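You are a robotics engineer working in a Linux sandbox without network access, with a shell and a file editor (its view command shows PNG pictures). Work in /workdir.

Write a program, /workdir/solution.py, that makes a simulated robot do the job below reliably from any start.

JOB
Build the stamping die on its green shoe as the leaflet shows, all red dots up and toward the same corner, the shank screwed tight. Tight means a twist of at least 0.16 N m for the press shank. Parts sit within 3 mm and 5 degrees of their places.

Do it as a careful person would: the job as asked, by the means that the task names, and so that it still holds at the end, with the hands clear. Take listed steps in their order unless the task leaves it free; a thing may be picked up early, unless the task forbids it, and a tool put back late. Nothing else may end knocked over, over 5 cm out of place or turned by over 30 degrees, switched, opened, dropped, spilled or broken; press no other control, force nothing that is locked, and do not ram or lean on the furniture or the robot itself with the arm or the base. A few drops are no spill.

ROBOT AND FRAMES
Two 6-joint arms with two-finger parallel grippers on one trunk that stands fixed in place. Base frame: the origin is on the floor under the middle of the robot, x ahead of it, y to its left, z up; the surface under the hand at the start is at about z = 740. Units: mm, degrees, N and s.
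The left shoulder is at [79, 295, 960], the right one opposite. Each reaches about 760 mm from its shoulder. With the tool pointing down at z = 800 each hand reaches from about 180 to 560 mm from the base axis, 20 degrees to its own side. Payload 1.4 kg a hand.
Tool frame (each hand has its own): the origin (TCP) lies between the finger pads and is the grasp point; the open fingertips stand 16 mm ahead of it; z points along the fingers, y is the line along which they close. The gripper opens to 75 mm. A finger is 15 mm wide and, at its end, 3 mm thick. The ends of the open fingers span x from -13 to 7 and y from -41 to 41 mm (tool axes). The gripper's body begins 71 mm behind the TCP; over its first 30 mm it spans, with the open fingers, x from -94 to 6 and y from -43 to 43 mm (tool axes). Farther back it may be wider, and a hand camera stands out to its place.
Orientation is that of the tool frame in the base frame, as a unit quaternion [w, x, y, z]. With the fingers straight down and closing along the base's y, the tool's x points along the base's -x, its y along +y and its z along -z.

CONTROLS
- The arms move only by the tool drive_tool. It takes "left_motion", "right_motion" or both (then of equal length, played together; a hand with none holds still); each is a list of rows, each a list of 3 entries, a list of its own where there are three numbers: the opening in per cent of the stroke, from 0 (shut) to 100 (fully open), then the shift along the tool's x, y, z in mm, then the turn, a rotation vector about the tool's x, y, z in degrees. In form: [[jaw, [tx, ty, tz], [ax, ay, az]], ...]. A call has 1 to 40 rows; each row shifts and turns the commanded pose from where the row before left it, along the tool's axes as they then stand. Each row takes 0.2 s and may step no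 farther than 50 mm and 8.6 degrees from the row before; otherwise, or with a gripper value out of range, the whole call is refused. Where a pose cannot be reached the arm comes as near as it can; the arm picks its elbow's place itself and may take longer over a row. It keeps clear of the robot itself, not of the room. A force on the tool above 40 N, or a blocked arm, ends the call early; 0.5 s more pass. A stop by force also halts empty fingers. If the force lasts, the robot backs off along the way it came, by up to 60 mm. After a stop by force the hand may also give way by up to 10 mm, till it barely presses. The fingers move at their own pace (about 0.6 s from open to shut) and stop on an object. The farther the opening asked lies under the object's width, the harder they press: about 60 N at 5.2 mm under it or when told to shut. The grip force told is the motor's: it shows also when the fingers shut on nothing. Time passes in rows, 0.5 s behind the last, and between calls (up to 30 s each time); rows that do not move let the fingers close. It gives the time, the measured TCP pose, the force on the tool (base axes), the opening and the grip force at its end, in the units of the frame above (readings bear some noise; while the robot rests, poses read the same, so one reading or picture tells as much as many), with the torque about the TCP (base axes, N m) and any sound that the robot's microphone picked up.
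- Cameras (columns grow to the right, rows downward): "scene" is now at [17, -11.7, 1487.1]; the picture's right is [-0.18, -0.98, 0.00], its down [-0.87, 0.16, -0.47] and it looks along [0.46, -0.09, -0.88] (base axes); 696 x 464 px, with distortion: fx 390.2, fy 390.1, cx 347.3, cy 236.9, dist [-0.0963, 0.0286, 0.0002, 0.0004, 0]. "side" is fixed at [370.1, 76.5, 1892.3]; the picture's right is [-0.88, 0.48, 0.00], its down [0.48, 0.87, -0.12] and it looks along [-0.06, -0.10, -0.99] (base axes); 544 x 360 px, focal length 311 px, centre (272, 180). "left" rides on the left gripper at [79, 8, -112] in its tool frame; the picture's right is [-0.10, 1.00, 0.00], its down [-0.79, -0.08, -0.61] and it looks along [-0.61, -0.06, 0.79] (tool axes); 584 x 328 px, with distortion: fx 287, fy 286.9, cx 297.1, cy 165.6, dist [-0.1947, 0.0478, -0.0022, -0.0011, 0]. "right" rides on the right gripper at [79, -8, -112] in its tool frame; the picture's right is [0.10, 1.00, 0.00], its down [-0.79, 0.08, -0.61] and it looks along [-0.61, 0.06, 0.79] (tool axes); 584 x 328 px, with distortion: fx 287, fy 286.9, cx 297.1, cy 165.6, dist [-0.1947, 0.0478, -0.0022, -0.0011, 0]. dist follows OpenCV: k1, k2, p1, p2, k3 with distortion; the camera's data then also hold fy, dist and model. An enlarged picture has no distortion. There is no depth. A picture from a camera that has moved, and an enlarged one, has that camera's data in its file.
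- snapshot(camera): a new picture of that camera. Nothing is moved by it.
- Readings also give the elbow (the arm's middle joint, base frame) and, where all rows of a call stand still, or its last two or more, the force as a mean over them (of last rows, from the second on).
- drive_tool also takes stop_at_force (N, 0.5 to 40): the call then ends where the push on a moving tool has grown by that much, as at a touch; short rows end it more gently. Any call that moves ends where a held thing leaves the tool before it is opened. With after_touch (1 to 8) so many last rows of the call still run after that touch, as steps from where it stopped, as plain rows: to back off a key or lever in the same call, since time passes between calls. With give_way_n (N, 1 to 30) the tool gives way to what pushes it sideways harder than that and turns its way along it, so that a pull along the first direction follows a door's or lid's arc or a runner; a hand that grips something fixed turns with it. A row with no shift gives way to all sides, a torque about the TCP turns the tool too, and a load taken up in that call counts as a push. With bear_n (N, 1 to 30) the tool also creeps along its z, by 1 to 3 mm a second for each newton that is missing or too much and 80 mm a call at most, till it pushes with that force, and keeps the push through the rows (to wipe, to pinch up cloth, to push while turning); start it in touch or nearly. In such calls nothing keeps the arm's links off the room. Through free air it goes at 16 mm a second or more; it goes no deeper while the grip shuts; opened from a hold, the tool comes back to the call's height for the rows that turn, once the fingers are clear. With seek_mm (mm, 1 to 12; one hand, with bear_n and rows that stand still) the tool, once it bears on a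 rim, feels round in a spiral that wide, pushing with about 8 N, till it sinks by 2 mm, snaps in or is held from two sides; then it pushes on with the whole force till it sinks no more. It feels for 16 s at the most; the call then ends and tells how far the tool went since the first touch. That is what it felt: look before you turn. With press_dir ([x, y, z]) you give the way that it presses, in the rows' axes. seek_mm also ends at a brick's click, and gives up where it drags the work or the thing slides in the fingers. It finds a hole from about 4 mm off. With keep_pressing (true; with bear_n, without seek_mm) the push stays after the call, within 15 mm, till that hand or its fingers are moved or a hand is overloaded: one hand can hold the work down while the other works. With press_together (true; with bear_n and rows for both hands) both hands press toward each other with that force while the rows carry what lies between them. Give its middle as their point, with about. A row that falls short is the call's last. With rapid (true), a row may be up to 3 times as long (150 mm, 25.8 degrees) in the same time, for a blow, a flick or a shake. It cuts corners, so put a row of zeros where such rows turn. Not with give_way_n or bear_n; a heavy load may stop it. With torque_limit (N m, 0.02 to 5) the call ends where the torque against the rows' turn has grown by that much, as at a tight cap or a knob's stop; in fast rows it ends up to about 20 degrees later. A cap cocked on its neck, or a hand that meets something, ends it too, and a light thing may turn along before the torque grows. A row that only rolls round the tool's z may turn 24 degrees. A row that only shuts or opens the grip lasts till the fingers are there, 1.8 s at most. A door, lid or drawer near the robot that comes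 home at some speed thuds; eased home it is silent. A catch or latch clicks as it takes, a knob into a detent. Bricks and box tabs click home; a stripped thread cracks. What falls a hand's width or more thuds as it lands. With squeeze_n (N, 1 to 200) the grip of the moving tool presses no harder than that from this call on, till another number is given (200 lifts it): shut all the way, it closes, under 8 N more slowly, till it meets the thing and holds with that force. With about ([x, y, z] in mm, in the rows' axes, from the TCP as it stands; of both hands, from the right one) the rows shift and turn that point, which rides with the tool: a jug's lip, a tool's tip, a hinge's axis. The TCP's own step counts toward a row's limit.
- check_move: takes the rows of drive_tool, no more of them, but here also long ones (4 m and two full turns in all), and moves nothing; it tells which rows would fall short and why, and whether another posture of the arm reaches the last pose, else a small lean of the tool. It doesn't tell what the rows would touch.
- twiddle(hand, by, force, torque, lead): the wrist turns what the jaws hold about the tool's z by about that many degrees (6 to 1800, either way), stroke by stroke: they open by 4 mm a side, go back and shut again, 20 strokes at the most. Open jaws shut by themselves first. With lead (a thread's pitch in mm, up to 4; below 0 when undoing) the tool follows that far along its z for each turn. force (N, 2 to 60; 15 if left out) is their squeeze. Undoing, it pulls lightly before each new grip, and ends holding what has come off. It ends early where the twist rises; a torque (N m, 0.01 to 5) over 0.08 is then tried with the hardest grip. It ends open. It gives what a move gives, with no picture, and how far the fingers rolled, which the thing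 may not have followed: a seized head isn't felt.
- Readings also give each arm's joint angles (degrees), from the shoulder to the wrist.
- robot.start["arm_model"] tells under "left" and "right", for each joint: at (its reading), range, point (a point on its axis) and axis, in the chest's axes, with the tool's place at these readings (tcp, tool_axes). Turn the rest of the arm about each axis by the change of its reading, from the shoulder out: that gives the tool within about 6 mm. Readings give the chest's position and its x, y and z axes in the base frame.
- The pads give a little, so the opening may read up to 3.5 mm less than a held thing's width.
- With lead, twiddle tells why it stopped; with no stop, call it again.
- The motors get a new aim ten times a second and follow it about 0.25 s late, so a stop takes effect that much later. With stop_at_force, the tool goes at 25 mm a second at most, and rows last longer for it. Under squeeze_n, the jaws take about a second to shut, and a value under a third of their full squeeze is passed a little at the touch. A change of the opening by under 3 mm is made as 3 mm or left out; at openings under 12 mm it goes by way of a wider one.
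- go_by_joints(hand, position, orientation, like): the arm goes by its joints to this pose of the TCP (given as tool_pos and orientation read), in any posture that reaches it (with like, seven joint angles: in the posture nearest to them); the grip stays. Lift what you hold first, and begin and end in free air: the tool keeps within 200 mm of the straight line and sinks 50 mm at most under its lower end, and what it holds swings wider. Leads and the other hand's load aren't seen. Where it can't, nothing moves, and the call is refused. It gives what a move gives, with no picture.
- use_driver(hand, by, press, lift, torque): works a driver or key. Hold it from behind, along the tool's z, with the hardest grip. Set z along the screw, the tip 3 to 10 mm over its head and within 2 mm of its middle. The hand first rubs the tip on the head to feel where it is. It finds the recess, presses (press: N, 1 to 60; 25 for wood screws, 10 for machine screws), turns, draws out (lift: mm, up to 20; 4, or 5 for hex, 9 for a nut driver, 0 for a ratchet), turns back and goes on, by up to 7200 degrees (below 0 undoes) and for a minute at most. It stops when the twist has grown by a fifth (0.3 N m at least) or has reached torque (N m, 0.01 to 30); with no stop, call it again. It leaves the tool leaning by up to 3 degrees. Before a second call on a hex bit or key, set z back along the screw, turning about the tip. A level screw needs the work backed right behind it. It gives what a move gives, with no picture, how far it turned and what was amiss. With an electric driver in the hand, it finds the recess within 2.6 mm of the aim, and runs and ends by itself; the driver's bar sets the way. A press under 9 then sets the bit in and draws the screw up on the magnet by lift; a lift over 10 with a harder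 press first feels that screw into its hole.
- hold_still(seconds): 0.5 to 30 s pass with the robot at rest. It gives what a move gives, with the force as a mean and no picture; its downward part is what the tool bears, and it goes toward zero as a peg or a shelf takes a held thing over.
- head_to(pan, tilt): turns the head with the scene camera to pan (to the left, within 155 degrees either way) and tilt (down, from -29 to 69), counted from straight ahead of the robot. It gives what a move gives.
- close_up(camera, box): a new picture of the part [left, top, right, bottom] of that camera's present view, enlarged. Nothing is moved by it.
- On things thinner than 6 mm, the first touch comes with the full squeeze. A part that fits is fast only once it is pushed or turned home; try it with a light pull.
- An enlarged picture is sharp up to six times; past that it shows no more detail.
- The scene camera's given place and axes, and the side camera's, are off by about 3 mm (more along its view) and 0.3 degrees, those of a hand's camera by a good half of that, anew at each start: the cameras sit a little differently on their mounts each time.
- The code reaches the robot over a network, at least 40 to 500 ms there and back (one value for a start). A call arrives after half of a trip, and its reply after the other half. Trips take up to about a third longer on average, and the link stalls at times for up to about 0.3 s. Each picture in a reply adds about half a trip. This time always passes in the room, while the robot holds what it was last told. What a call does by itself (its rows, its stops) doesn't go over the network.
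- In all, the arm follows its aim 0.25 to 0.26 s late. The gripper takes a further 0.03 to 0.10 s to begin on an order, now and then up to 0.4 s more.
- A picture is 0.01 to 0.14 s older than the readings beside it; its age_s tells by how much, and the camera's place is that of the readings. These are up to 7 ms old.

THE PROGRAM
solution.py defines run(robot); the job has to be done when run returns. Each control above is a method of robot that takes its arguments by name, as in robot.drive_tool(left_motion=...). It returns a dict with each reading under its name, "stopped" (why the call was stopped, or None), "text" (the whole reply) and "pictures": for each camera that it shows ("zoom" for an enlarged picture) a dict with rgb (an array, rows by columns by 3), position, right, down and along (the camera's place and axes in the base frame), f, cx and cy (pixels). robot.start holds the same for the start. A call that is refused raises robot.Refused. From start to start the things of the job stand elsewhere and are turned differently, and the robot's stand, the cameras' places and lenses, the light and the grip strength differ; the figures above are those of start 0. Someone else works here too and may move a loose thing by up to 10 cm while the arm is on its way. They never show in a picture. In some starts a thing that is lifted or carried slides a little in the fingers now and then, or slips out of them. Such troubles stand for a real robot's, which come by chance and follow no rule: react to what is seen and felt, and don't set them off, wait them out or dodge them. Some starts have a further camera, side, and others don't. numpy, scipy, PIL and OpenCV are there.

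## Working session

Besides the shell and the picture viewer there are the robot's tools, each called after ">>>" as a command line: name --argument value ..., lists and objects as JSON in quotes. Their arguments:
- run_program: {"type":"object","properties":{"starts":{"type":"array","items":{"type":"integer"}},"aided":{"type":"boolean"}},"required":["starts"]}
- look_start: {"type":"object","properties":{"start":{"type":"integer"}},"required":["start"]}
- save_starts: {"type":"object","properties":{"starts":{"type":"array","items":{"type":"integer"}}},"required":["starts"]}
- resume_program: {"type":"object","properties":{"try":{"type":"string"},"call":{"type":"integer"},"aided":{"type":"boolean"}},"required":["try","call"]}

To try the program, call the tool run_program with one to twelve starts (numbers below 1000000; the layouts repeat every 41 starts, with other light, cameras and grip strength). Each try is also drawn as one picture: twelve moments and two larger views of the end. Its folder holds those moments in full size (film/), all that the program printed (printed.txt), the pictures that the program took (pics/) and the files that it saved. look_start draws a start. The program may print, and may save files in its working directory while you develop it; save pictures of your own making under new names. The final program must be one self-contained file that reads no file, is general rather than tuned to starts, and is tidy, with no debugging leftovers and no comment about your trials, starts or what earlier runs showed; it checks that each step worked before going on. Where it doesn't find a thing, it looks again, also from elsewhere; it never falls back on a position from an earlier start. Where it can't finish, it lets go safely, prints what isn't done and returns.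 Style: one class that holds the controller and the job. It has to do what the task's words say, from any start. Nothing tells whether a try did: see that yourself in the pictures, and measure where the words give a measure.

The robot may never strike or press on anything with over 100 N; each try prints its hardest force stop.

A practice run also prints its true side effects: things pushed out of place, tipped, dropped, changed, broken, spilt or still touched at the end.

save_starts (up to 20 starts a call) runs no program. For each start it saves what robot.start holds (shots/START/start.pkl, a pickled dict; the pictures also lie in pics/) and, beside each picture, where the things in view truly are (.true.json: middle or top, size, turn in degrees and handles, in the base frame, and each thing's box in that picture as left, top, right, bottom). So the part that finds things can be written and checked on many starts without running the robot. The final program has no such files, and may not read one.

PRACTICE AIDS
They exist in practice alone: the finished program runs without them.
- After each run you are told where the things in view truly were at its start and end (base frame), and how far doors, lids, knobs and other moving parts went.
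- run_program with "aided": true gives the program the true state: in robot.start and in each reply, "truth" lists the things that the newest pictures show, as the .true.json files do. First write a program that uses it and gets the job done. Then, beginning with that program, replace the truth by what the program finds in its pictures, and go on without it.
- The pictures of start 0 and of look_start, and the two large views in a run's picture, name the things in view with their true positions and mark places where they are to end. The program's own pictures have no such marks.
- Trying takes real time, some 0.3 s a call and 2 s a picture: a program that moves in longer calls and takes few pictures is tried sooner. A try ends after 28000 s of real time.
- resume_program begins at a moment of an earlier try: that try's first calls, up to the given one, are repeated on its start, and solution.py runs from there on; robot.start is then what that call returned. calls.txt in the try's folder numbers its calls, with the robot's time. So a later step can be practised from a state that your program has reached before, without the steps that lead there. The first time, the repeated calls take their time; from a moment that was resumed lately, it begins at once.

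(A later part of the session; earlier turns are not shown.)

```bash
cd /workdir && sed -n 560,850p src/f_builder.py
```

```text
        options = []
        for arm in self.arms:
            total = rough(arm, costs + self.grip_costs(arm, part, part.world(), 50, 5)[0]) + np.minimum(onward, stuck)
            total += np.linalg.norm(spots[:, :3, 3] - part.world()[:3, 3], axis=1) / 1000 + 0.5 * (arm is self.left)
            options += [(cost, arm, T) for cost, T in zip(total, spots) if np.isfinite(cost)]
        best = None
        for k, (estimate, arm, T) in enumerate(sorted(options, key=lambda option: option[0])[:25]):
            if best and best.cost < estimate + 0.5 + 0.2 * k:
                break
            plan = self.plan(arm, part, part.world(), T)
            plan.cost += min(self.plan(self.right, part, T, goal, place).cost, 25 - 5 * T[2, 2])
            best = min(best or plan, plan, key=lambda option: option.cost)
        return best

    def plan_drag(self, part):
        """The cheapest short drag over the table to where a part can be gripped properly, if there is one."""
        T, costs = part.world(), grips(part.kind)[2]
        ways = np.repeat([rot(Z * k * 30 * DEG) @ X for k in range(12)], 3, 0) * np.tile([40, 75, 110], 12)[:, None]
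        sweeps = np.array([pose(s * way) @ T for way in ways for s in np.linspace(0.2, 1, 5)])
        ways = ways[self.standing_room(part, sweeps).reshape(len(ways), -1).min(1) > 8]
        onward = [min((costs + self.grip_costs(arm, part, pose(way) @ T, 50, 5)[0]).min() for arm in self.arms)
                  + norm(way) / 100 for way in ways]
        poses, widths, awkward = rough_grips(part)
        options = []
        for arm in self.arms:
            picking = awkward + self.strain(arm, poses, widths, 50, 0, None, room=1.5)
            index = np.argsort(picking)[:60]
            for k in np.argsort(onward)[:8]:
                dragging = [self.strain(arm, pose(share * ways[k]) @ poses[index], widths[index], 50, 0, part)
                            for share in (0.33, 0.67, 1)]
                total = onward[k] + picking[index] + np.mean(dragging, 0)
                best = index[np.argmin(total)]
                options.append(SimpleNamespace(cost=total.min(), arm=arm, part=part, width=widths[best], start=T,
                                               way=ways[k], grip=inv(T) @ poses[best]))
        return min(options, key=lambda option: option.cost, default=None)

    # -------------------------------------------------------------- handling

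    def grip_pose(self, plan, height=0):
        return raised(plan.part.world() @ plan.grip, height)

    def feel_to(self, plan, height):
        if not self.slide(plan.arm, self.grip_pose(plan, height), stop_at_force=15) or norm(self.lag(plan.arm)) > 9:
            raise Setback(f"the hand met something at the {plan.part.kind}")

    def sight(self, arm, part):
        """Looks at a part that is about to be taken, and sees that its dot and its holes are where they should be."""
        view = self.look(arm, part)
        if not view or view.lacks_dot(part) or (part.askew and view.mistakes(part)):
            gone = part.parent if part.parent and not self.look(arm, part.parent) else part
            gone.refuted.append(gone.world())
            self.lose(gone)
            raise Setback(f"the {part.kind} isn't where it was")
        if part.kind == "guide" and part.parent is None and view.corrects_roll(part):
            raise Setback("the guide lies on another face")

    def reach_for(self, plan):
        """Brings the open fingers down round a part."""
        arm, part = plan.arm, plan.part
        alike = inv(part.world()) @ plan.start
        part.T, part.seat = part.T @ alike, None if part.seat is None else part.seat @ alike
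        self.attempt = self.grip_pose(plan)
        rim = part.extent()[1][2] - apply(self.attempt, hand_balls(plan.width)[:6, :3])[:, 2].min()
        arm.expect()
        hover = self.attempt[2, 3] + rim + 15 + 2.5 * np.sqrt(arm.tool.cov[2, 2])
        if self.clearance(arm, arm.solve(raised(self.attempt, hover - self.attempt[2, 3]))[0][None], (75,))[0] > 8:
            arm.jaw = 75.0
        else:
            self.park(arm)
            self.set_jaw(arm, opening(plan.width, 6))
        self.travel(arm, self.lifted(arm, arm.solve(self.attempt)[0], hover))
        self.sight(arm, part)
        arm.jaw = opening(plan.width, 6)
        for _ in range(3):
            self.feel_to(plan, rim + 6)
            self.sight(arm, part)
            if norm(offset(arm.tool.T, self.grip_pose(plan))[:2]) < 2:
                break
        self.feel_to(plan, 0)

    def grasp(self, plan):
        """Centres the fingers on the part between them and shuts them."""
        arm, part = plan.arm, plan.part
        weights = [0.7, 0.7, 1, 30, 30, 30]
        for _ in range(3):
            if not self.look(arm, part) or norm(offset(arm.tool.T, self.grip_pose(plan)) * weights) < 1.2:
                break
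            self.slide(arm, self.grip_pose(plan))
        arm.width = plan.width - 1
        self.set_jaw(arm, 0)
        if abs(arm.gap - arm.width) > 3:
            raise Setback(f"the fingers missed the {part.kind}")
        miss = offset(inv(plan.grip), inv(arm.tool.T) @ part.world()) * [1, 0, 1, 0, 1, 0]
        arm.origin, arm.pickup = copy.copy(part), arm.tool.T
        if part.place:
            part.place.taken = False
        part.put(arm.tool, moved(inv(plan.grip), miss), IN_FINGERS)
        arm.held, part.askew, part.refuted = part, False, []

    def pick(self, plan):
        self.wake(plan.arm)
        self.reach_for(plan)
        self.grasp(plan)

    def drag(self, plan):
        """Takes a part in a light grip, as it happens to lie, or hooks it by a hole, and draws it over the table."""
        arm = plan.arm
        self.wake(arm)
        self.reach_for(plan)
        self.set_jaw(arm, 0, squeeze_n=20)
        arm.width = arm.gap
        if not plan.width:
            self.lower(arm, 14)
        self.slide(arm, pose(plan.way + (2 if plan.width else -3) * Z) @ arm.tool.T, stop_at_force=25)
        self.set_jaw(arm, plan.width, squeeze_n=200)
        self.slide(arm, raised(arm.tool.T, 35))
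        self.lose(plan.part)
        self.unsure = True

    def lift(self, arm):
        """Lifts the gripped part, and puts it back at once if it doesn't come along as it should."""
        part, gripped = arm.held, arm.held.T
        self.slide(arm, raised(arm.tool.T, 40))
        if not self.sees_hold(arm) or np.abs(apply(inv(gripped) @ part.T, part.shape.edges[:, :3])
                                             - part.shape.edges[:, :3]).max() > 7:
            self.lay_back(arm)
            raise Setback(f"the {part.kind} slid in the fingers")

    def carry(self, arm, goal):
        """Takes the held part to a pose, and sees how it sits in the fingers before it comes down to it."""
        part = arm.held
        T = goal @ inv(part.T)
        self.travel(arm, self.lifted(arm, arm.solve(T)[0], T[2, 3] + part.shape.sizes[2] / 4))
        if not self.sees_hold(arm) or arm.solve(goal @ inv(part.T))[1] < 0:
            raise Setback(f"the {part.kind} has moved in the fingers")
        self.travel(arm, arm.solve(goal @ inv(part.T))[0])

    def let_go(self, arm):
        """Opens the fingers and draws them up off the part."""
        part, arm.held = arm.held, None
        part.T, part.parent, part.seat, part.cov = part.world(), None, None, ON_TABLE
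        self.set_jaw(arm, opening(arm.width, 4))
        self.slide(arm, raised(arm.tool.T, 35))

    def lower(self, arm, reach):
        """Goes down by this much at most, till what is held stands on something."""
        floor = arm.tool.T[2, 3] - reach
        for _ in range(4):
            if self.slide(arm, raised(arm.tool.T, floor - arm.tool.T[2, 3]), stop_at_force=6):
                return
            height = arm.tool.T[2, 3]
            self.slide(arm, raised(arm.tool.T, -3.5))
            if arm.tool.T[2, 3] > height - 1.7 or self.reply[arm.name + "_wrist_force"][2] > 14:
                return

    def set_down(self, arm, goal):
        part = arm.held
        self.carry(arm, raised(goal, 16))
        self.lower(arm, 36)
        self.let_go(arm)
        part.T, part.place = pose((*part.T[:2, 3], goal[2, 3]), goal[:3, :3]), None
        if part.kind == "guide" and goal[2, 2] > 0.5:
            part.T = part.shape.fallen(part.T, UPRIGHT)
        self.sight(arm, part)

    def lay_back(self, arm):
        """From over the spot where it was taken, lowers the held part by feel and lets it go."""
        part, origin = arm.held, arm.origin
        self.lower(arm, arm.tool.T[2, 3] - arm.pickup[2, 3] + 4)
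        self.let_go(arm)
        part.T, part.place = origin.T, origin.place
        if origin.parent:
            part.put(origin.parent, origin.T, IN_BLOCK)

    def put_back(self, arm):
        """Frees the hand: a part that is half in stays there, any other goes back to where it came from."""
        part, home = arm.held, arm.origin.place
        if part.place and norm(part.place.error(part)[:3]) < part.place.depth - 1:
            self.let_go(arm)
            self.lose(part)
        elif home and home.parent in self.things and self.sees_hold(arm):
            arm.origin.place = None
            home.T = nearest_like(part.kind, home.T, arm.origin.T)
            self.approach(arm, home)
            self.enter(arm, home)
            self.push_home(arm, home)
        else:
            self.travel(arm, arm.solve(raised(arm.pickup, 50))[0])
            self.lay_back(arm)

    def wiggle(self, arm, pivot, shift, tilt):
        """Circles the held part in a widening spiral, by shifting it and by tilting it about the pivot."""
        start = arm.placed(arm.aim)
        poses = []
        for k, size in enumerate(np.r_[np.linspace(0, 1, 30), 0.6, 0.3, 0]):
            way = size * np.array([np.cos(k * 0.9), np.sin(k * 0.9), 0])
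            poses.append(pose(shift * way) @ turn(way * tilt + Z * size * np.sin(k * 0.55), DEG, pivot) @ start)
        poses = arm.forward(arm.solve(np.array(poses))[0])
        self.drive(arm, [offset(np.eye(4), step) for step in inv(poses[:-1]) @ poses[1:]])

    def misfit(self, arm, place):
        """Looks at the held part and at its place, unless that is covered.  Returns the shift and the turn from
        the place to the part."""
        if place.covered:
            made_out = self.sees_hold(arm)
        else:
            made_out = self.look(arm, place.parent, place) or self.look(arm, place.root())
        if not made_out:
            raise Setback(f"the {place.kind} can't be made out over its seat")
        self.note("error", place.error(arm.held))
        return place.error(arm.held)

    def over(self, arm, place, height):
        """The pose of the tool that has the held part this high over its place."""
        return raised(place.world(), height) @ inv(arm.held.T)

    def aside(self, arm, place):
        """The shift that takes the held part off a covered place, to the side with more room."""
        shifts = np.outer((-1, 1), place.world()[:3, 1]) * ASIDE * place.covered
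        q, room = arm.solve(np.array([pose(1.3 * shift) @ self.over(arm, place, place.depth + 10) for shift in shifts]))
        return shifts[np.argmax(np.minimum(room, self.clearance(arm, q, (round(arm.gap),), load=arm.held)))]

    def sight_place(self, arm, place):
        if not self.look(arm, place.root()):
            raise Setback(f"the {place.root().kind} isn't where it was")

    def approach(self, arm, place):
        """Carries the held part over its place."""
        self.attempt = self.over(arm, place, 0)
        self.carry(arm, pose(1.3 * self.aside(arm, place)) @ raised(place.world(), place.depth + 15))
        self.sight_place(arm, place)
        arm.held.place = place

    def line_up(self, arm, place):
        """Brings the held part close over its place.  A covered place is measured on the way in from the side."""
        if place.covered:
            shift = self.aside(arm, place)
            for share in (1.3, 1):
                self.slide(arm, pose(share * shift) @ self.over(arm, place, place.depth + 10))
            self.sight_place(arm, place)
            self.slide(arm, self.over(arm, place, place.depth + 8))
        for _ in range(4):
            self.slide(arm, self.over(arm, place, place.depth + 3))
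            error = self.misfit(arm, place)
            if norm(error[:2]) < 1.0 and norm(error[3:]) < 1.0 * DEG:
                return

    def back_out(self, arm, place):
        self.slide(arm, self.over(arm, place, place.depth + 4 + 6 * place.covered), 30, pressing=True)

    def dips_in(self, arm, place, pressing):
        """Lowers the held part a little way into its place, and tells whether all of its foot has gone in."""
        self.slide(arm, self.over(arm, place, place.depth - 5), 20, pressing)
        self.misfit(arm, place)
        return place.foot_height(arm.held) < place.depth - 1.7

    def enter(self, arm, place):
        """Lines the held part up over its place and feels it in."""
        ahead = unit((place.world()[:3, 3] - arm.camera.world()[:3, 3]) * [1, 1, 0])
        try:
            for place.nudge in np.dot(NUDGES, [ahead, np.cross(Z, ahead)]):
                self.line_up(arm, place)
                if self.dips_in(arm, place, False):
                    return
                self.wiggle(arm, place.world()[:3, 3], 2.2, 0)
                if self.dips_in(arm, place, True):
                    return
                self.back_out(arm, place)
        finally:
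            place.nudge = np.zeros(3)
        raise Setback(f"the {place.kind} doesn't go in")

    def push_home(self, arm, place):
        """Takes the held part down to its seat, lets it go and sees that it stays there."""
        part, last, stalls = arm.held, np.inf, 0
        while True:
            self.slide(arm, self.over(arm, place, -3), 40, pressing=True, stop_at_force=9)
            height = self.misfit(arm, place)[2]
            if height < 2.5:
                break
            stalls += height > last - 1.5
            if stalls > 3:
                raise Setback(f"the {part.kind} doesn't go down")
            if place.foot_height(part) > place.depth - 2:
                self.back_out(arm, place)
                self.enter(arm, place)
            elif height > last - 1.5:
                self.slide(arm, self.over(arm, place, height - 2), 20, pressing=True)
                self.wiggle(arm, place.world()[:3, 3] + Z * (place.depth - 5), 0.5, 2)
            last = min(last, height)
        self.let_go(arm)
```

```bash
cd /workdir && cat src/e_hand.py; cat t_106.py; ls runs/053_start140 | grep state | tr '\n' ' '; grep -n "SETBACK\|plan " runs/053_start140/log.txt | cut -c1-200 | tail -70
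```

```text
# ----------------------------------------------------------------------------------- hand

# A finger's cross-sections: z, least x, greatest x, thickness.
FINGER = np.array([(16, -5, 7, 3), (-12, -30, 7.4, 7), (-32, -56, 7.4, 15), (-46, -92, 7.4, 21), (-62, -94, 7.4, 24)])
# The ends of its edges that the camera sees, with y counted from its pad.
FINGER_EDGES = [((5, 0, 15.3), (-2.5, 0, 15.3)), ((-7.2, 0, 13), (-21.4, 0, -5)), ((-21.4, 0, -5), (-40.2, 0, -35)),
                ((7.4, 2.27, 12), (7.4, 5.84, -8)), ((7.4, 7.1, -14), (7.4, 21.7, -49))]
LENS = np.array([79.0, 0.0, -112.0])


def finger_sections(heights):
    return np.c_[heights, np.transpose([np.interp(-heights, -FINGER[:, 0], column) for column in FINGER.T[1:]])]


def hand_shape(gap):
    """The gripper as its camera sees it."""
    shape = Shape().hull(list(itertools.product((-94, 8), (-65, 65), (-62, -100))))
    for side in (-1, 1):
        for pair in (FINGER[:2], FINGER[1:3], FINGER[2:]):
            shape.hull([(x, side * (gap / 2 + y), z + 0.5) for z, least, most, thick in pair
                        for x in (least - 1, most + 0.5) for y in (-0.7, thick + 1)])
        for ends in FINGER_EDGES:
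            shape.line(*[(x, side * (gap / 2 + y), z) for x, y, z in ends])
    return shape


@functools.lru_cache(None)
def hand_balls(*gaps):
    """Balls (x, y, z, radius) that cover the gripper, its camera and the wrist at these openings."""
    balls = []
    for z, least, most, thick in finger_sections(np.array([16, 13, 9, 4, -2, -9, -18, -28, -38, -48, -60.0])):
        xs = np.linspace(least, most, max(3, int((most - least) / 16) + 2))
        for y in (min(gaps) / 2, max(gaps) / 2 + thick):
            balls += [(x, side * y, z, min(2, (16 - z) / 16)) for x in xs for side in (-1, 1)]
    balls += [(x, y, -67, 4.5) for x in np.linspace(-90, 2, 8) for y in np.linspace(-38, 38, 7)]
    balls += [(x, y, z, 12) for x in np.linspace(-83, -5, 4) for y in (-31, 0, 31) for z in (-84, -112)]
    balls += [(86, 0, -121, 20), (55, 0, -122, 14), (28, 0, -118, 14)]
    balls += [(-44, 0, z, 38) for z in (-140, -166, -195)]
    return np.array(balls)


# Per kind: the ways to close on it (axis, width, heights of the grip), and the turns that leave it the same.
HALF_TURN = [np.eye(4), turn(Z, np.pi)]
ANY_TURN = [turn(Z, k * 15 * DEG) for k in range(24)]
HOLDS = {
    "insert": ([(Y, 40, (12, 15, 17)), (X, 64, (12, 15, 17))], [np.eye(4)]),
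    "guide": ([(X, 68, (7, 9)), (Y, 14, (7, 9))], HALF_TURN),
    "pillar": ([(Y, 16, (75, 92))], ANY_TURN),
    "stripper": ([(Y, 56, (4.5, 6, 7.5))], [np.eye(4)]),
    "spring": ([(Y, 28, (16, 21))], ANY_TURN),
    "punch plate": ([(Y, 56, (5, 7, 9))], [np.eye(4)]),
    "round punch": ([(Y, 13, (55, 56.5))], ANY_TURN),
    "square punch": ([(Y, 30, (55, 56.5)), (X, 27, (55, 56.5))], HALF_TURN),
    "top plate": ([(Y, 56, (8, 11))], HALF_TURN),
    "shank": ([(Y, 25, (33, 38))], ANY_TURN),
    "rest": ([(Y, 40, (6, 7.5))], ANY_TURN),
}


def nearest_like(kind, T, other):
    """Of the poses in which a part looks as it does at T, the one that is turned least from `other`."""
    return min(T @ np.array(HOLDS[kind][1]), key=lambda like: norm(offset(like, other)[3:]))


def opening(width, margin):
    return min(75.0, width + 2 * margin)


@functools.lru_cache(None)
def grips(kind):
    """The grips on a part: poses of the tool in the part's frame, widths, costs for a poor hold or a poor view,
    and whether the part's foot is out of the camera's sight."""
    shape, found = SHAPES[kind], []
    pad = np.array(list(itertools.product(np.arange(-6, 7, 1.5), (0,), np.arange(-12, 16, 1.5))))
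    ways, symmetries = HOLDS[kind]
    signs = (1,) if len(symmetries) > 1 else (1, -1)
    for (axis, width, heights), sign in itertools.product(ways, signs):
        balls = hand_balls(opening(width, 6))
        for height, angle, depth in itertools.product(heights, np.arange(-135, 136, 7.5), (2, 8, 13)):
            along = rot(axis * angle * DEG) @ -Z
            G = pose(height * Z - depth * along, np.c_[np.cross(sign * axis, along), sign * axis, along])
            touching = np.mean(shape.distance(apply(G, pad + Y * (width / 2 - 1.2))) < 0)
            room = shape.distance(apply(G, balls[:, :3])) - balls[:, 3]
            if touching > 0.1 and room.min() > 1.5:
                foot = apply(inv(G), np.zeros(3)) - LENS
                unseen = np.arctan2(-foot[0], foot[2]) < 12 * DEG
                ray = shape.middle - apply(G, LENS)
                featureless = kind == "guide" and abs(ray[2]) < 0.25 * norm(ray)
                found.append((G, width, 0.15 / touching + 5 * featureless, unseen))
    return [np.array(column) for column in zip(*found)]


def rough_grips(part):
    """Poses of the tool for dragging a part over the table, with their openings and costs: the open fingers round it,
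    askew and off the middle too, or the shut ones over a pillar hole if it is a plate."""
    T, shape = part.world(), part.shape
    top = part.extent()[1][2]
    level = np.flatnonzero(np.abs(T[2, :3]) < 0.5)
    short, long = level[np.argsort(shape.sizes[level])]
    tips = np.array([(x, side * y, 16) for side in (-1, 1) for y in (40.5, shape.sizes[short] / 2) for x in (-5, 7)])
    holes = apply(T, [(x, y, 0) for _, x, y, _, _ in PILLAR_HOLES])[:, :2] if shape.is_plate else ()
    heading, found = np.arctan2(T[1, long], T[0, long]), []
    for yaw, roll, tilt in itertools.product(range(0, 360, 10), (-10, 0, 10), range(-30, 61, 10)):
        R = rot(Z * (heading + yaw * DEG)) @ rot(X * roll * DEG) @ rot(Y * (180 - tilt) * DEG)
        if abs(tilt) <= 10:
            found += [(pose((*hole, top + 4) - R @ (1, 0, 16), R), 0, 1.5 + abs(tilt) / 20) for hole in holes]
        drops = (tips @ R[2]).reshape(2, 2, 2).min(2)
        for height, along in itertools.product({TABLE + 2.5, max(TABLE + 2.5, top - 16)}, range(-50, 51, 25)):
            z = height - drops.min()
            if z + drops[:, 1].max() < top - 3 and abs(along) < max(shape.sizes[long] / 2 - 20, 1):
                middle = part.middle() + along * T[:3, long] - 10 * R[:, 2]
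                cost = abs(roll) / 15 + abs(along) / 80 + abs(np.sin(2 * yaw * DEG))
                found.append((pose((*middle[:2], z), R), 75, cost))
    return [np.array(column) for column in zip(*found)]
from devb import *
import sys
b=DieBuilder.__new__(DieBuilder); restore(b,sys.argv[1])
part=b.find(sys.argv[2])[0]
print(part.world().round(2))
for t in b.things: print(t.kind,t.middle().round(0),t.parent and t.parent.kind)
for arm in b.arms:
    c=b.grip_costs(arm,part,part.world(),50,5)[0]; c2=b.grip_costs(arm,part,part.world(),50,5,False)[0]
    print(arm.name,arm.looks,arm.errors[:6]/DEG,arm.errors[12:15],c.min(),c2.min(),np.isfinite(c2).sum())
    poses,widths,awk=rough_grips(part)
    p=awk+b.strain(arm,poses,widths,50,0,None,room=1.5); print(' rough',np.isfinite(p).sum(),p.min())
T=part.world()
ways = np.repeat([rot(Z * k * 30 * DEG) @ X for k in range(12)], 3, 0) * np.tile([40, 75, 110], 12)[:, None]
sweeps = np.array([pose(s * way) @ T for way in ways for s in np.linspace(0.2, 1, 5)])
room=b.standing_room(part, sweeps).reshape(len(ways), -1).min(1)
costs=grips(part.kind)[2]
for w,r in zip(ways,room): print(w.round(0),round(r,1),[ (costs + b.grip_costs(arm, part, pose(w) @ T, 50, 5)[0]).min().round(1) for arm in b.arms])
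state102.pkl state119.pkl state133.pkl state14.pkl state160.pkl state191.pkl state193.pkl state203.pkl state212.pkl state225.pkl state258.pkl state275.pkl state3.pkl state301.pkl state327.pkl state353.pkl state379.pkl state408.pkl state42.pkl state440.pkl state468.pkl state470.pkl state505.pkl state507.pkl state517.pkl state519.pkl state529.pkl state531.pkl state546.pkl state556.pkl state565.pkl state574.pkl state583.pkl state592.pkl state601.pkl state610.pkl state619.pkl state628.pkl state637.pkl state646.pkl state655.pkl state664.pkl state673.pkl state68.pkl state682.pkl state691.pkl state700.pkl state709.pkl state718.pkl state727.pkl state736.pkl state745.pkl state754.pkl state763.pkl state772.pkl state92.pkl 254: 339.4 plan pillar inf (np.float64(8.793095802158438), 'right', array([ 428.56, -462.11,  748.  ])) (np.float64(4.2816925753961845), 'right', array([-40.,   0.,   0.]))
273: 381.0 plan pillar 3.63 (np.float64(3.9205047045035037), 'right', array([ 537.85, -379.5 ,  740.  ])) None
320: 425.1 plan stripper inf (np.float64(2.5547621766507085), 'right', array([328.96, -61.41, 740.  ])) None
339: 455.7 plan stripper 1.26 None None
373: 496.4 plan spring 0.32 None None
413: 534.2 plan spring 0.32 None None
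449: 568.6 plan punch plate 0.63 None None
483: 604.5 plan round punch 1.27 None None
524: 645.8 plan square punch 0.75 None None
572: 681.8 plan top plate 1.28 None None
608: 716.0 plan shank inf None (np.float64(inf), 'right', array([-64.95, -37.5 ,   0.  ]))
611: 721.2 SETBACK the shank isn't where it was
653: 824.5 plan shank inf None (np.float64(inf), 'right', array([-64.95, -37.5 ,   0.  ]))
656: 830.1 SETBACK the shank can't be reached
660: 834.7 plan shank inf None (np.float64(inf), 'right', array([-95.26, -55.  ,   0.  ]))
663: 843.6 SETBACK the shank can't be reached
667: 848.2 plan shank inf None (np.float64(inf), 'right', array([-64.95, -37.5 ,   0.  ]))
670: 856.9 SETBACK the shank isn't where it was
684: 878.5 plan shank inf None (np.float64(inf), 'right', array([40.,  0.,  0.]))
685: 878.5 SETBACK the shank can't be reached
689: 893.7 plan shank inf None (np.float64(inf), 'right', array([40.,  0.,  0.]))
690: 893.7 SETBACK the shank can't be reached
693: 893.7 plan shank inf None (np.float64(inf), 'right', array([40.,  0.,  0.]))
694: 893.7 SETBACK the shank can't be reached
697: 893.7 plan shank inf None (np.float64(inf), 'right', array([40.,  0.,  0.]))
698: 893.7 SETBACK the shank can't be reached
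701: 893.7 plan shank inf None (np.float64(inf), 'right', array([40.,  0.,  0.]))
702: 893.7 SETBACK the shank can't be reached
705: 893.7 plan shank inf None (np.float64(inf), 'right', array([40.,  0.,  0.]))
706: 893.7 SETBACK the shank can't be reached
709: 893.7 plan shank inf None (np.float64(inf), 'right', array([40.,  0.,  0.]))
710: 893.7 SETBACK the shank can't be reached
713: 893.7 plan shank inf None (np.float64(inf), 'right', array([40.,  0.,  0.]))
714: 893.7 SETBACK the shank can't be reached
717: 893.7 plan shank inf None (np.float64(inf), 'right', array([40.,  0.,  0.]))
718: 893.7 SETBACK the shank can't be reached
721: 893.7 plan shank inf None (np.float64(inf), 'right', array([40.,  0.,  0.]))
722: 893.7 SETBACK the shank can't be reached
725: 893.7 plan shank inf None (np.float64(inf), 'right', array([40.,  0.,  0.]))
726: 893.7 SETBACK the shank can't be reached
729: 893.7 plan shank inf None (np.float64(inf), 'right', array([40.,  0.,  0.]))
730: 893.7 SETBACK the shank can't be reached
733: 893.7 plan shank inf None (np.float64(inf), 'right', array([40.,  0.,  0.]))
734: 893.7 SETBACK the shank can't be reached
737: 893.7 plan shank inf None (np.float64(inf), 'right', array([40.,  0.,  0.]))
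738: 893.7 SETBACK the shank can't be reached
741: 893.7 plan shank inf None (np.float64(inf), 'right', array([40.,  0.,  0.]))
742: 893.7 SETBACK the shank can't be reached
745: 893.7 plan shank inf None (np.float64(inf), 'right', array([40.,  0.,  0.]))
746: 893.7 SETBACK the shank can't be reached
749: 893.7 plan shank inf None (np.float64(inf), 'right', array([40.,  0.,  0.]))
750: 893.7 SETBACK the shank can't be reached
753: 893.7 plan shank inf None (np.float64(inf), 'right', array([40.,  0.,  0.]))
754: 893.7 SETBACK the shank can't be reached
757: 893.7 plan shank inf None (np.float64(inf), 'right', array([40.,  0.,  0.]))
758: 893.7 SETBACK the shank can't be reached
761: 893.7 plan shank inf None (np.float64(inf), 'right', array([40.,  0.,  0.]))
762: 893.7 SETBACK the shank can't be reached
765: 893.7 plan shank inf None (np.float64(inf), 'right', array([40.,  0.,  0.]))
766: 893.7 SETBACK the shank can't be reached
769: 893.7 plan shank inf None (np.float64(inf), 'right', array([40.,  0.,  0.]))
770: 893.7 SETBACK the shank can't be reached
773: 893.7 plan shank inf None (np.float64(inf), 'right', array([40.,  0.,  0.]))
774: 893.7 SETBACK the shank can't be reached
777: 893.7 plan shank inf None (np.float64(inf), 'right', array([40.,  0.,  0.]))
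778: 893.7 SETBACK the shank can't be reached
781: 893.7 plan shank inf None (np.float64(inf), 'right', array([40.,  0.,  0.]))
782: 893.7 SETBACK the shank can't be reached
785: 893.7 plan shank inf None (np.float64(inf), 'right', array([40.,  0.,  0.]))
786: 893.7 SETBACK the shank can't be reached
```

```bash
cd /workdir && sed -n 600,690p runs/053_start140/log.txt | cut -c1-220; OMP_NUM_THREADS=1 python3 t_106.py 053_start140/state556.pkl shank; cat src/d_arm.py
```

```text
 712.5    . r 7 miss [-0.04 0.02 2.93 | -0.06 -0.15 0.13] F [1.7, -0.3, 1.2] Tz 0.06 gap 55.90 59.70 
 712.5   hold 180 top plate 0.82 [0.12 0.04 0.17 | -0.30 -0.24 0.02]
 712.5 error [-0.09 0.07 -0.24 | 0.16 -0.46 0.11]
 714.1    . r 1 miss [-1.04 -0.28 3.15 | 0.09 0.07 0.13] F [-1.0, -0.6, -0.2] Tz -0.01 gap 62.90 0.10 
 716.0    . r 6 miss [-0.68 0.40 -2.25 | -0.18 0.37 0.01] F [0.4, -0.8, -1.1] Tz -0.01 gap 62.90 0.10 
 716.0   look 181 top plate [0.81 0.87 0.92] f 282 rel [-0.68 -0.15 1.34 | 0.49 0.27 0.17] 
 716.0 error [-0.39 0.87 0.87 | 0.57 -0.37 -0.20]
 716.0 MARK shank 468
 716.0 plan shank inf None (np.float64(inf), 'right', array([-64.95, -37.5 ,   0.  ]))
 721.2    . r 10 miss [0.13 0.40 2.78 | 0.55 -0.20 0.25] F [0.8, 1.0, 0.1] Tz 0.01 gap 74.80 0.10 
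 721.2   look 182 shank [0.5  0.5  0.28] f 803 rel [-0.18 -0.11 -0.06 | 0.11 -0.05 0.06] FAILED
 721.2 SETBACK the shank isn't where it was
 721.2 MARK recover 470
 725.5    . r 17 miss [-0.14 -0.03 -0.81 | -0.12 0.13 0.03] F [-0.1, -1.0, -0.1] Tz 0.00 gap 74.80 0.10 
 725.5 seek shank 0.41 [ 691.38 -433.05  753.75] [ 0.8  -0.59 -0.05]
 725.5 seek shank 0.41 [ 691.38 -433.05  753.75] [ 0.8  -0.59 -0.05]
 734.6    . r 20 miss [-1.47 -0.18 0.91 | -0.15 -0.13 -0.46] F [-2.9, 1.2, -0.2] Tz 0.01 gap 74.80 0.00 
 734.6 seek shank 0.53 [ 701.66 -430.67  753.75] [-0.62  0.78 -0.05]
 734.6 seek askew shank 0.49 [ 694.8  -435.45  755.41] [-0.61  0.79 -0.07]
 734.6 seek shank 0.41 [ 691.38 -433.05  753.75] [ 0.8  -0.59 -0.05]
 734.6 seek askew shank 0.48 [ 381.9  -235.06  825.24] [-0.85  0.22 -0.47]
 744.6    . r 16 miss [0.37 -1.46 -0.53 | 0.08 -0.15 0.56] F [1.6, -1.4, 0.3] Tz 0.03 gap 74.80 0.00 
 744.6 seek shank 0.43 [ 169.06 -237.98  753.75] [-1.   -0.   -0.05]
 744.6 seek askew shank 0.30 [ 386.55 -242.18  772.71] [-0.13 -0.99 -0.11]
 752.9    . r 26 miss [0.41 -0.25 0.60 | -0.01 0.35 -0.49] F [-0.5, -1.0, -0.6] Tz -0.03 gap 74.80 0.10 
 752.9 seek shank 0.45 [ 165.4  -223.15  753.75] [ 1.    0.01 -0.05]
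 752.9 seek askew shank 0.36 [ 166.49 -223.49  748.84] [ 0.94  0.03 -0.35]
 757.5    . r 15 miss [2.63 1.29 0.31 | 0.15 -0.30 0.28] F [0.1, 1.5, -0.2] Tz -0.03 gap 74.80 0.10 
 757.5 seek shank 0.41 [ 172.06 -466.64  753.75] [-1.   -0.   -0.05]
 757.5 seek askew shank 0.21 [ 424.45 -548.99  768.05] [-0.77  0.05 -0.63]
 765.3    . r 24 miss [-0.83 -1.23 -1.22 | -0.37 0.36 0.11] F [0.7, -0.8, -1.2] Tz -0.02 gap 74.80 0.00 
 772.8    . l 34 miss [0.33 0.08 0.49 | -0.07 0.00 0.16] F [0.9, -0.2, 0.6] Tz -0.02 gap 75.00 0.00 
 772.8 seek shank 0.28 [182.29 230.93 763.5 ] [-0. -0. -1.]
 772.8 seek askew shank 0.37 [184.74 232.29 768.28] [-0.15 -0.   -0.99]
 781.3    . l 34 miss [0.12 -0.27 -0.18 | -0.20 0.16 -0.27] F [0.1, 0.7, 0.8] Tz -0.02 gap 75.00 0.10 
 786.8    . r 24 miss [-1.14 -0.61 1.26 | 0.50 -0.43 -0.31] F [-1.6, 0.8, -0.9] Tz 0.01 gap 74.80 0.10 
 786.8 seek shank 0.40 [ 381.93 -543.61  753.75] [-0.95  0.3  -0.05]
 786.8 seek askew shank 0.19 [ 463.28 -612.21  783.  ] [-0.3  -0.21  0.93]
 791.8    . r 8 miss [0.08 -1.75 0.48 | -0.37 0.41 0.19] F [-1.6, 1.6, -0.8] Tz -0.01 gap 74.80 0.10 
 791.8 seek shank 0.31 [ 396.18 -284.51  753.75] [ 0.85 -0.53 -0.05]
 791.8 seek askew shank 0.41 [ 396.64 -282.    782.98] [0.2  0.63 0.75]
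 799.2    . r 13 miss [0.04 2.85 0.83 | 0.17 -0.42 -0.08] F [-2.8, -1.1, -1.7] Tz 0.00 gap 74.80 0.20 
 799.2 seek shank 0.14 [625.54 -83.03 763.5 ] [-0. -0. -1.]
 799.2 seek askew shank 0.26 [ 459.57 -216.88  824.83] [ 0.26 -0.16  0.95]
 808.2    . r 30 miss [2.19 -1.80 1.08 | -0.14 0.16 0.19] F [0.9, -2.0, -0.8] Tz 0.00 gap 74.80 0.00 
 814.1    . l 26 miss [0.83 1.54 0.96 | 0.29 -0.26 0.32] F [-1.2, -0.2, 0.2] Tz 0.00 gap 75.00 0.10 
 814.1 seek shank 0.19 [181.78 165.76 753.75] [ 0.84 -0.54 -0.05]
 814.1 seek askew shank 0.12 [179.6  164.7  755.94] [ 0.74 -0.67 -0.05]
 820.6    . l 26 miss [0.08 1.84 1.06 | 0.11 -0.17 -0.44] F [0.2, -0.2, 0.8] Tz 0.01 gap 75.00 0.10 
 824.5    . r 16 miss [-0.63 -1.43 -0.33 | 0.11 0.05 -0.36] F [-1.7, 0.8, -1.4] Tz -0.02 gap 74.80 0.10 
 824.5 seek shank 0.57 [ 699.51 -433.75  753.75] [-0.64  0.77 -0.05]
 824.5   look 193 shank [0.73 0.73 0.76] f 810 rel [4.19 2.33 1.00 | 0.60 0.56 -0.31] 
 824.5 MARK shank 505
 824.5 plan shank inf None (np.float64(inf), 'right', array([-64.95, -37.5 ,   0.  ]))
 830.1    . r 7 miss [-0.48 0.13 1.31 | -0.21 0.09 0.06] F [0.6, -0.9, 0.7] Tz -0.03 gap 74.80 0.00 
 830.1   look 194 shank [0.73 0.73 0.72] f 808 rel [-0.31 -1.46 -2.36 | -0.17 -0.19 0.14] 
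 830.1 SETBACK the shank can't be reached
 830.1 MARK recover 507
 834.7    . r 18 miss [0.21 -1.40 -1.54 | 0.19 -0.42 0.52] F [1.3, 0.7, -0.5] Tz -0.01 gap 74.80 0.10 
 834.7 MARK shank 517
 834.7 plan shank inf None (np.float64(inf), 'right', array([-95.26, -55.  ,   0.  ]))
 843.6    . r 18 miss [-0.77 -2.63 -1.88 | 0.10 0.11 -0.53] F [0.8, -0.2, 1.3] Tz 0.01 gap 74.80 0.10 
 843.6   look 195 shank [0.72 0.72 0.75] f 809 rel [-0.36 0.30 0.43 | 0.02 0.14 0.01] 
 843.6 SETBACK the shank can't be reached
 843.6 MARK recover 519
 848.2    . r 18 miss [2.02 -1.28 0.59 | 0.04 -0.00 0.44] F [0.4, -0.6, -0.2] Tz 0.00 gap 74.80 0.10 
 848.2 MARK shank 529
 848.2 plan shank inf None (np.float64(inf), 'right', array([-64.95, -37.5 ,   0.  ]))
 856.9    . r 17 miss [-0.26 -1.46 -0.86 | 0.10 0.09 -0.18] F [-0.5, 0.4, 0.2] Tz -0.02 gap 74.80 0.00 
 856.9   look 196 shank [0.5  0.5  0.31] f 802 rel [0.66 -0.87 0.50 | -0.11 0.00 0.20] FAILED
 856.9 SETBACK the shank isn't where it was
 856.9 MARK recover 531
 861.2    . r 17 miss [0.35 -0.33 0.24 | -0.37 0.04 -0.05] F [0.7, -0.1, 0.2] Tz 0.02 gap 74.80 0.00 
 861.2 seek shank 0.35 [ 691.08 -435.08  753.75] [ 0.92 -0.4  -0.05]
 861.2 seek shank 0.35 [ 691.08 -435.08  753.75] [ 0.92 -0.4  -0.05]
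 869.7    . r 18 miss [-1.46 -0.12 -0.07 | 0.18 0.37 -0.32] F [-0.7, 0.7, -0.5] Tz -0.02 gap 74.80 0.10 
 869.7 seek shank 0.46 [ 703.23 -433.75  753.75] [-0.63  0.77 -0.05]
 869.7 seek askew shank 0.39 [ 696.83 -435.94  755.9 ] [-0.63  0.77 -0.05]
 869.7 seek shank 0.35 [ 691.08 -435.08  753.75] [ 0.92 -0.4  -0.05]
 869.7 seek askew shank 0.51 [ 381.13 -238.14  825.21] [-0.85  0.22 -0.47]
 878.5    . r 13 miss [0.26 -1.26 -1.98 | 0.22 -0.57 0.15] F [1.3, -0.5, -0.9] Tz 0.02 gap 74.80 0.10 
 878.5 seek shank 0.68 [ 177.47 -269.17  753.75] [ 0.03 -1.   -0.05]
 878.5   look 199 shank [0.66 0.66 0.51] f 549 rel [0.93 0.43 -2.09 | -0.74 0.41 -0.07] 
 878.5 MARK shank 546
 878.5 plan shank inf None (np.float64(inf), 'right', array([40.,  0.,  0.]))
 878.5 SETBACK the shank can't be reached
 878.5 MARK recover 546
 893.7    . r 22 miss [1.35 1.05 1.95 | -0.08 0.41 0.28] F [0.4, -0.2, -0.8] Tz 0.00 gap 74.80 0.10 
 893.7 MARK shank 556
 893.7 plan shank inf None (np.float64(inf), 'right', array([40.,  0.,  0.]))
 893.7 SETBACK the shank can't be reached
[[   1.      0.      0.03  175.82]
 [   0.03   -0.05   -1.   -249.06]
 [   0.      1.     -0.05  754.9 ]
 [   0.      0.      0.      1.  ]]
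leaflet [ 720. -199.  867.] None
block [ 502. -507.  755.] None
pillar [ 417. -238.  801.] shoe
round punch [ 458. -250.  810.] shoe
shoe [ 473. -254.  755.] None
top plate [ 472. -253.  839.] shoe
punch plate [ 473. -254.  823.] shoe
stripper [ 473. -254.  781.] shoe
insert [ 473. -254.  763.] shoe
square punch [ 485. -257.  809.] shoe
guide [ 465. -282.  770.] shoe
guide [ 481. -226.  770.] shoe
spring [ 417. -238.  801.] shoe
spring [ 528. -270.  801.] shoe
rest [ 382. -540.  745.] None
pillar [ 529. -270.  801.] shoe
shank [ 176. -273.  754.] None
right 133 [ 0.65  0.34  0.24  1.87 -2.44 -0.95] [8.43 2.82 0.75] inf 0.14544996811704752 146
 rough 0 inf
left 3 [ 0.39 -3.09  3.22 -0.44 -1.21  3.71] [  1.97   6.88 -13.18] inf 1.180057617531245 15
 rough 0 inf
[40.  0.  0.] 30.0 [np.float64(0.4), np.float64(2.2)]
[75.  0.  0.] 30.0 [np.float64(0.4), np.float64(1.4)]
[110.   0.   0.] 30.0 [np.float64(0.4), np.float64(1.6)]
[35. 20.  0.] 30.0 [np.float64(0.7), np.float64(1.7)]
[65. 37.  0.] 30.0 [np.float64(0.4), np.float64(1.1)]
[95. 55.  0.] 30.0 [np.float64(0.4), np.float64(1.1)]
[20. 35.  0.] 29.2 [np.float64(0.7), np.float64(inf)]
[38. 65.  0.] 30.0 [np.float64(0.7), np.float64(1.2)]
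[55. 95.  0.] 30.0 [np.float64(0.4), np.float64(0.6)]
[ 0. 40.  0.] 16.6 [np.float64(inf), np.float64(inf)]
[ 0. 75.  0.] 7.3 [np.float64(inf), np.float64(inf)]
[  0. 110.   0.] -2.1 [np.float64(inf), np.float64(inf)]
[-20.  35.   0.] -1.3 [np.float64(inf), np.float64(inf)]
[-37.  65.   0.] -26.2 [np.float64(inf), np.float64(inf)]
[-55.  95.   0.] -51.2 [np.float64(inf), np.float64(inf)]
[-35.  20.   0.] -11.5 [np.float64(inf), np.float64(inf)]
[-65.  37.   0.] -45.4 [np.float64(inf), np.float64(inf)]
[-95.  55.   0.] -79.2 [np.float64(inf), np.float64(inf)]
[-40.   0.   0.] -15.0 [np.float64(inf), np.float64(inf)]
[-75.   0.   0.] -50.0 [np.float64(inf), np.float64(inf)]
[-110.    0.    0.] -85.0 [np.float64(inf), np.float64(inf)]
[-35. -20.   0.] -12.2 [np.float64(inf), np.float64(inf)]
[-65. -38.   0.] -47.2 [np.float64(inf), np.float64(inf)]
[-95. -55.   0.] -82.1 [np.float64(inf), np.float64(inf)]
[-20. -35.   0.] -8.0 [np.float64(inf), np.float64(inf)]
[-38. -65.   0.] -39.3 [np.float64(inf), np.float64(inf)]
[-55. -95.   0.] -70.6 [np.float64(inf), np.float64(inf)]
[ -0. -40.   0.] 5.7 [np.float64(inf), np.float64(inf)]
[ -0. -75.   0.] -13.5 [np.float64(inf), np.float64(inf)]
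[  -0. -110.    0.] -32.6 [np.float64(inf), np.float64(inf)]
[ 20. -35.   0.] 25.4 [np.float64(0.7), np.float64(inf)]
[ 38. -65.   0.] 23.4 [np.float64(0.6), np.float64(inf)]
[ 55. -95.   0.] 21.4 [np.float64(0.4), np.float64(inf)]
[ 35. -20.   0.] 30.0 [np.float64(0.7), np.float64(2.5)]
[ 65. -38.   0.] 30.0 [np.float64(0.4), np.float64(2.8)]
[ 95. -55.   0.] 30.0 [np.float64(0.4), np.float64(inf)]

# ------------------------------------------------------------------------------------ arm

def turns(axis, angles):
    return Rotation.from_rotvec(np.multiply.outer(angles, axis)).as_matrix()


class Arm:
    """Kinematics of one arm, and an estimate of how its true pose differs from its readings.

    Joint angles are counted about base z, three times y, then z and x of the level arm.  The errors are
    a fixed offset and a changing slack for each joint, and a shift and a tilt of the arm's base.
    """

    UPPER, FORE, WRIST, SHOULDER = 264.0, np.array([245.0, 60.0]), 74.0, 20.0
    TCP = np.array([44.0, 0.0, 166.3])      # from the crossing of the last two axes, in tool axes
    TOOL = rot(Y * 90 * DEG)
    SLACK = np.array([0.2, 0.2, 0.25, 0.4, 0.4, 0.4]) * DEG

    def __init__(self, name, start):
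        model = start["arm_model"][name]
        self.name, self.side = name, 1 if name == "left" else -1
        self.base = np.add(start["chest position"], np.multiply(model["point"][0], [1, 1, 0]))
        sign = -self.side * np.array([1, -self.side, -self.side, -self.side, -1, 1])
        ranges = np.delete(model["range"], 2, axis=0) - np.array([0, 0, 90, 0, 90, 0])[:, None]
        self.limits = np.sort(sign[:, None] * ranges, axis=1) * DEG
        self.errors = np.zeros(18)
        self.cov = np.diag(np.r_[np.full(6, 2.2 * DEG), self.SLACK, np.full(3, 9.0), np.full(3, 0.6 * DEG)] ** 2)
        self.tool = Frame(np.eye(4))
        self.camera = Frame(None, self.tool, spread(1.7, 0.02))
        self.fingers = Frame(np.eye(4), self.tool)
        self.q = self.aim = self.held = None
        self.origin = self.pickup = None    # where the held part was taken from, and the tool's pose there
        self.looks = 0
        self.gap = self.jaw = self.width = 75.0

    def joints_at(self, q):
        """Shoulder, elbow, wrist pitch joint and wrist crossing for n x 6 joint angles: n x 4 x 3."""
        pitch = np.cumsum(q[:, 1:4], axis=1)
        c, s = np.cos(pitch).T, np.sin(pitch).T
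        out = np.cumsum([self.SHOULDER + 0 * c[0], self.UPPER * s[0], self.FORE @ [c[1], s[1]], self.WRIST * c[2]], 0).T
        up = np.cumsum([0 * c[0], self.UPPER * c[0], self.FORE @ [-s[1], c[1]], -self.WRIST * s[2]], 0).T
        return self.base + np.stack([out * np.cos(q[:, :1]), out * np.sin(q[:, :1]), up], -1)

    def forward(self, q):
        many = np.atleast_2d(q)
        T = np.tile(np.eye(4), (len(many), 1, 1))
        T[:, :3, :3] = (turns(Z, many[:, 0]) @ turns(Y, many[:, 1:4].sum(1)) @ turns(Z, many[:, 4])
                        @ turns(X, many[:, 5]) @ self.TOOL)
        T[:, :3, 3] = self.joints_at(many)[:, 3] + T[:, :3, :3] @ self.TCP
        return T if np.ndim(q) == 2 else T[0]

    def inverse(self, T, offsets=0):
        """Joint readings for tool poses, and the room in degrees that is left to the nearest joint limit."""
        many = T.reshape(-1, 4, 4)
        wrist = many[:, :3, 3] - many[:, :3, :3] @ self.TCP - self.base
        swing = np.arctan2(wrist[:, 1], wrist[:, 0])
        M = turns(Z, -swing) @ many[:, :3, :3] @ self.TOOL.T
        pitch = np.arctan2(-M[:, 2, 0], M[:, 0, 0])
        out = np.hypot(wrist[:, 0], wrist[:, 1]) - self.SHOULDER - self.WRIST * np.cos(pitch)
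        up = wrist[:, 2] + self.WRIST * np.sin(pitch)
        span, fore = np.hypot(out, up), norm(self.FORE)
        cosine = (span ** 2 - self.UPPER ** 2 - fore ** 2) / (2 * self.UPPER * fore)
        bend = np.arccos(np.clip(cosine, -1, 1))
        shoulder = np.arctan2(out, up) - np.arctan2(fore * np.sin(bend), self.UPPER + fore * np.cos(bend))
        elbow = bend - np.arctan2(*self.FORE)
        q = np.c_[swing, shoulder, elbow, pitch - shoulder - elbow, np.arcsin(np.clip(M[:, 1, 0], -1, 1)),
                  np.arctan2(-M[:, 1, 2], M[:, 1, 1])] - offsets
        room = np.minimum(q - self.limits[:, 0], self.limits[:, 1] - q).min(1) / DEG
        stretch = np.minimum(bend, q[:, 2] + np.arctan2(*self.FORE)) / DEG
        room = np.minimum(room, (stretch - 12) / 2 - 50 * np.maximum(cosine - 1, 0))
        return (q, room) if T.ndim == 3 else (q[0], room[0])

    def stand(self, errors):
        return moved(pose(self.base), errors[12:]) @ pose(-self.base)

    def placed(self, q, errors=None):
        """Where the tool truly is at these joint readings."""
        errors = self.errors if errors is None else errors
        return self.stand(errors) @ self.forward(q + errors[:6] + errors[6:12])

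    def solve(self, T):
        """The joint readings at which the tool truly is at these poses, and the room left."""
        return self.inverse(inv(self.stand(self.errors)) @ T, self.errors[:6] + self.errors[6:12])

    def off_body(self, path, balls):
        """How far these balls on the tool stay from the robot's body, in truth and by the readings."""
        free = np.full(len(path), 40.0)
        for poses in (self.placed(path), self.forward(path)):
            near = poses[:, 0, 3] < 380
            distances = SHAPES["mount"].distance(apply(poses[near], balls[:, :3])) - balls[:, 3]
            free[near] = np.minimum(free[near], distances.min(1))
        return free

    def read(self, reply):
        w, *v = reply[self.name + "_orientation"]
        self.q = self.inverse(pose(reply[self.name + "_tool_pos"], Rotation.from_quat([*v, w]).as_matrix()))[0]
        self.gap = reply[self.name + "_finger_gap"]
        self.tool.T = self.placed(self.q)

    def expect(self):
        """Forgets part of the slack before a new look, and gives the tool its pose and covariance."""
        keep = np.r_[np.ones(6), np.full(6, 0.5), np.ones(6)]
        self.errors = self.errors * keep
        self.cov = self.cov * np.outer(keep, keep) + np.diag((1 - keep ** 2) * np.tile(self.SLACK, 3) ** 2)
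        self.tool.T = self.placed(self.q)
        self.flow = np.array([offset(self.tool.T, self.placed(self.q, self.errors + step)) * 1e5
                              for step in np.eye(18) * 1e-5]).T
        self.tool.cov = self.flow @ self.cov @ self.flow.T + spread(0.1, 0.01)

    def learn(self, cov):
        """Takes in that the tool has been seen at its frame's pose, with this covariance."""
        self.looks += 1
        gain = self.cov @ self.flow.T @ np.linalg.inv(self.tool.cov)
        for _ in range(3):
            self.errors = self.errors + gain @ offset(self.placed(self.q), self.tool.T)
        self.cov = self.cov - gain @ (self.tool.cov - cov) @ gain.T
```

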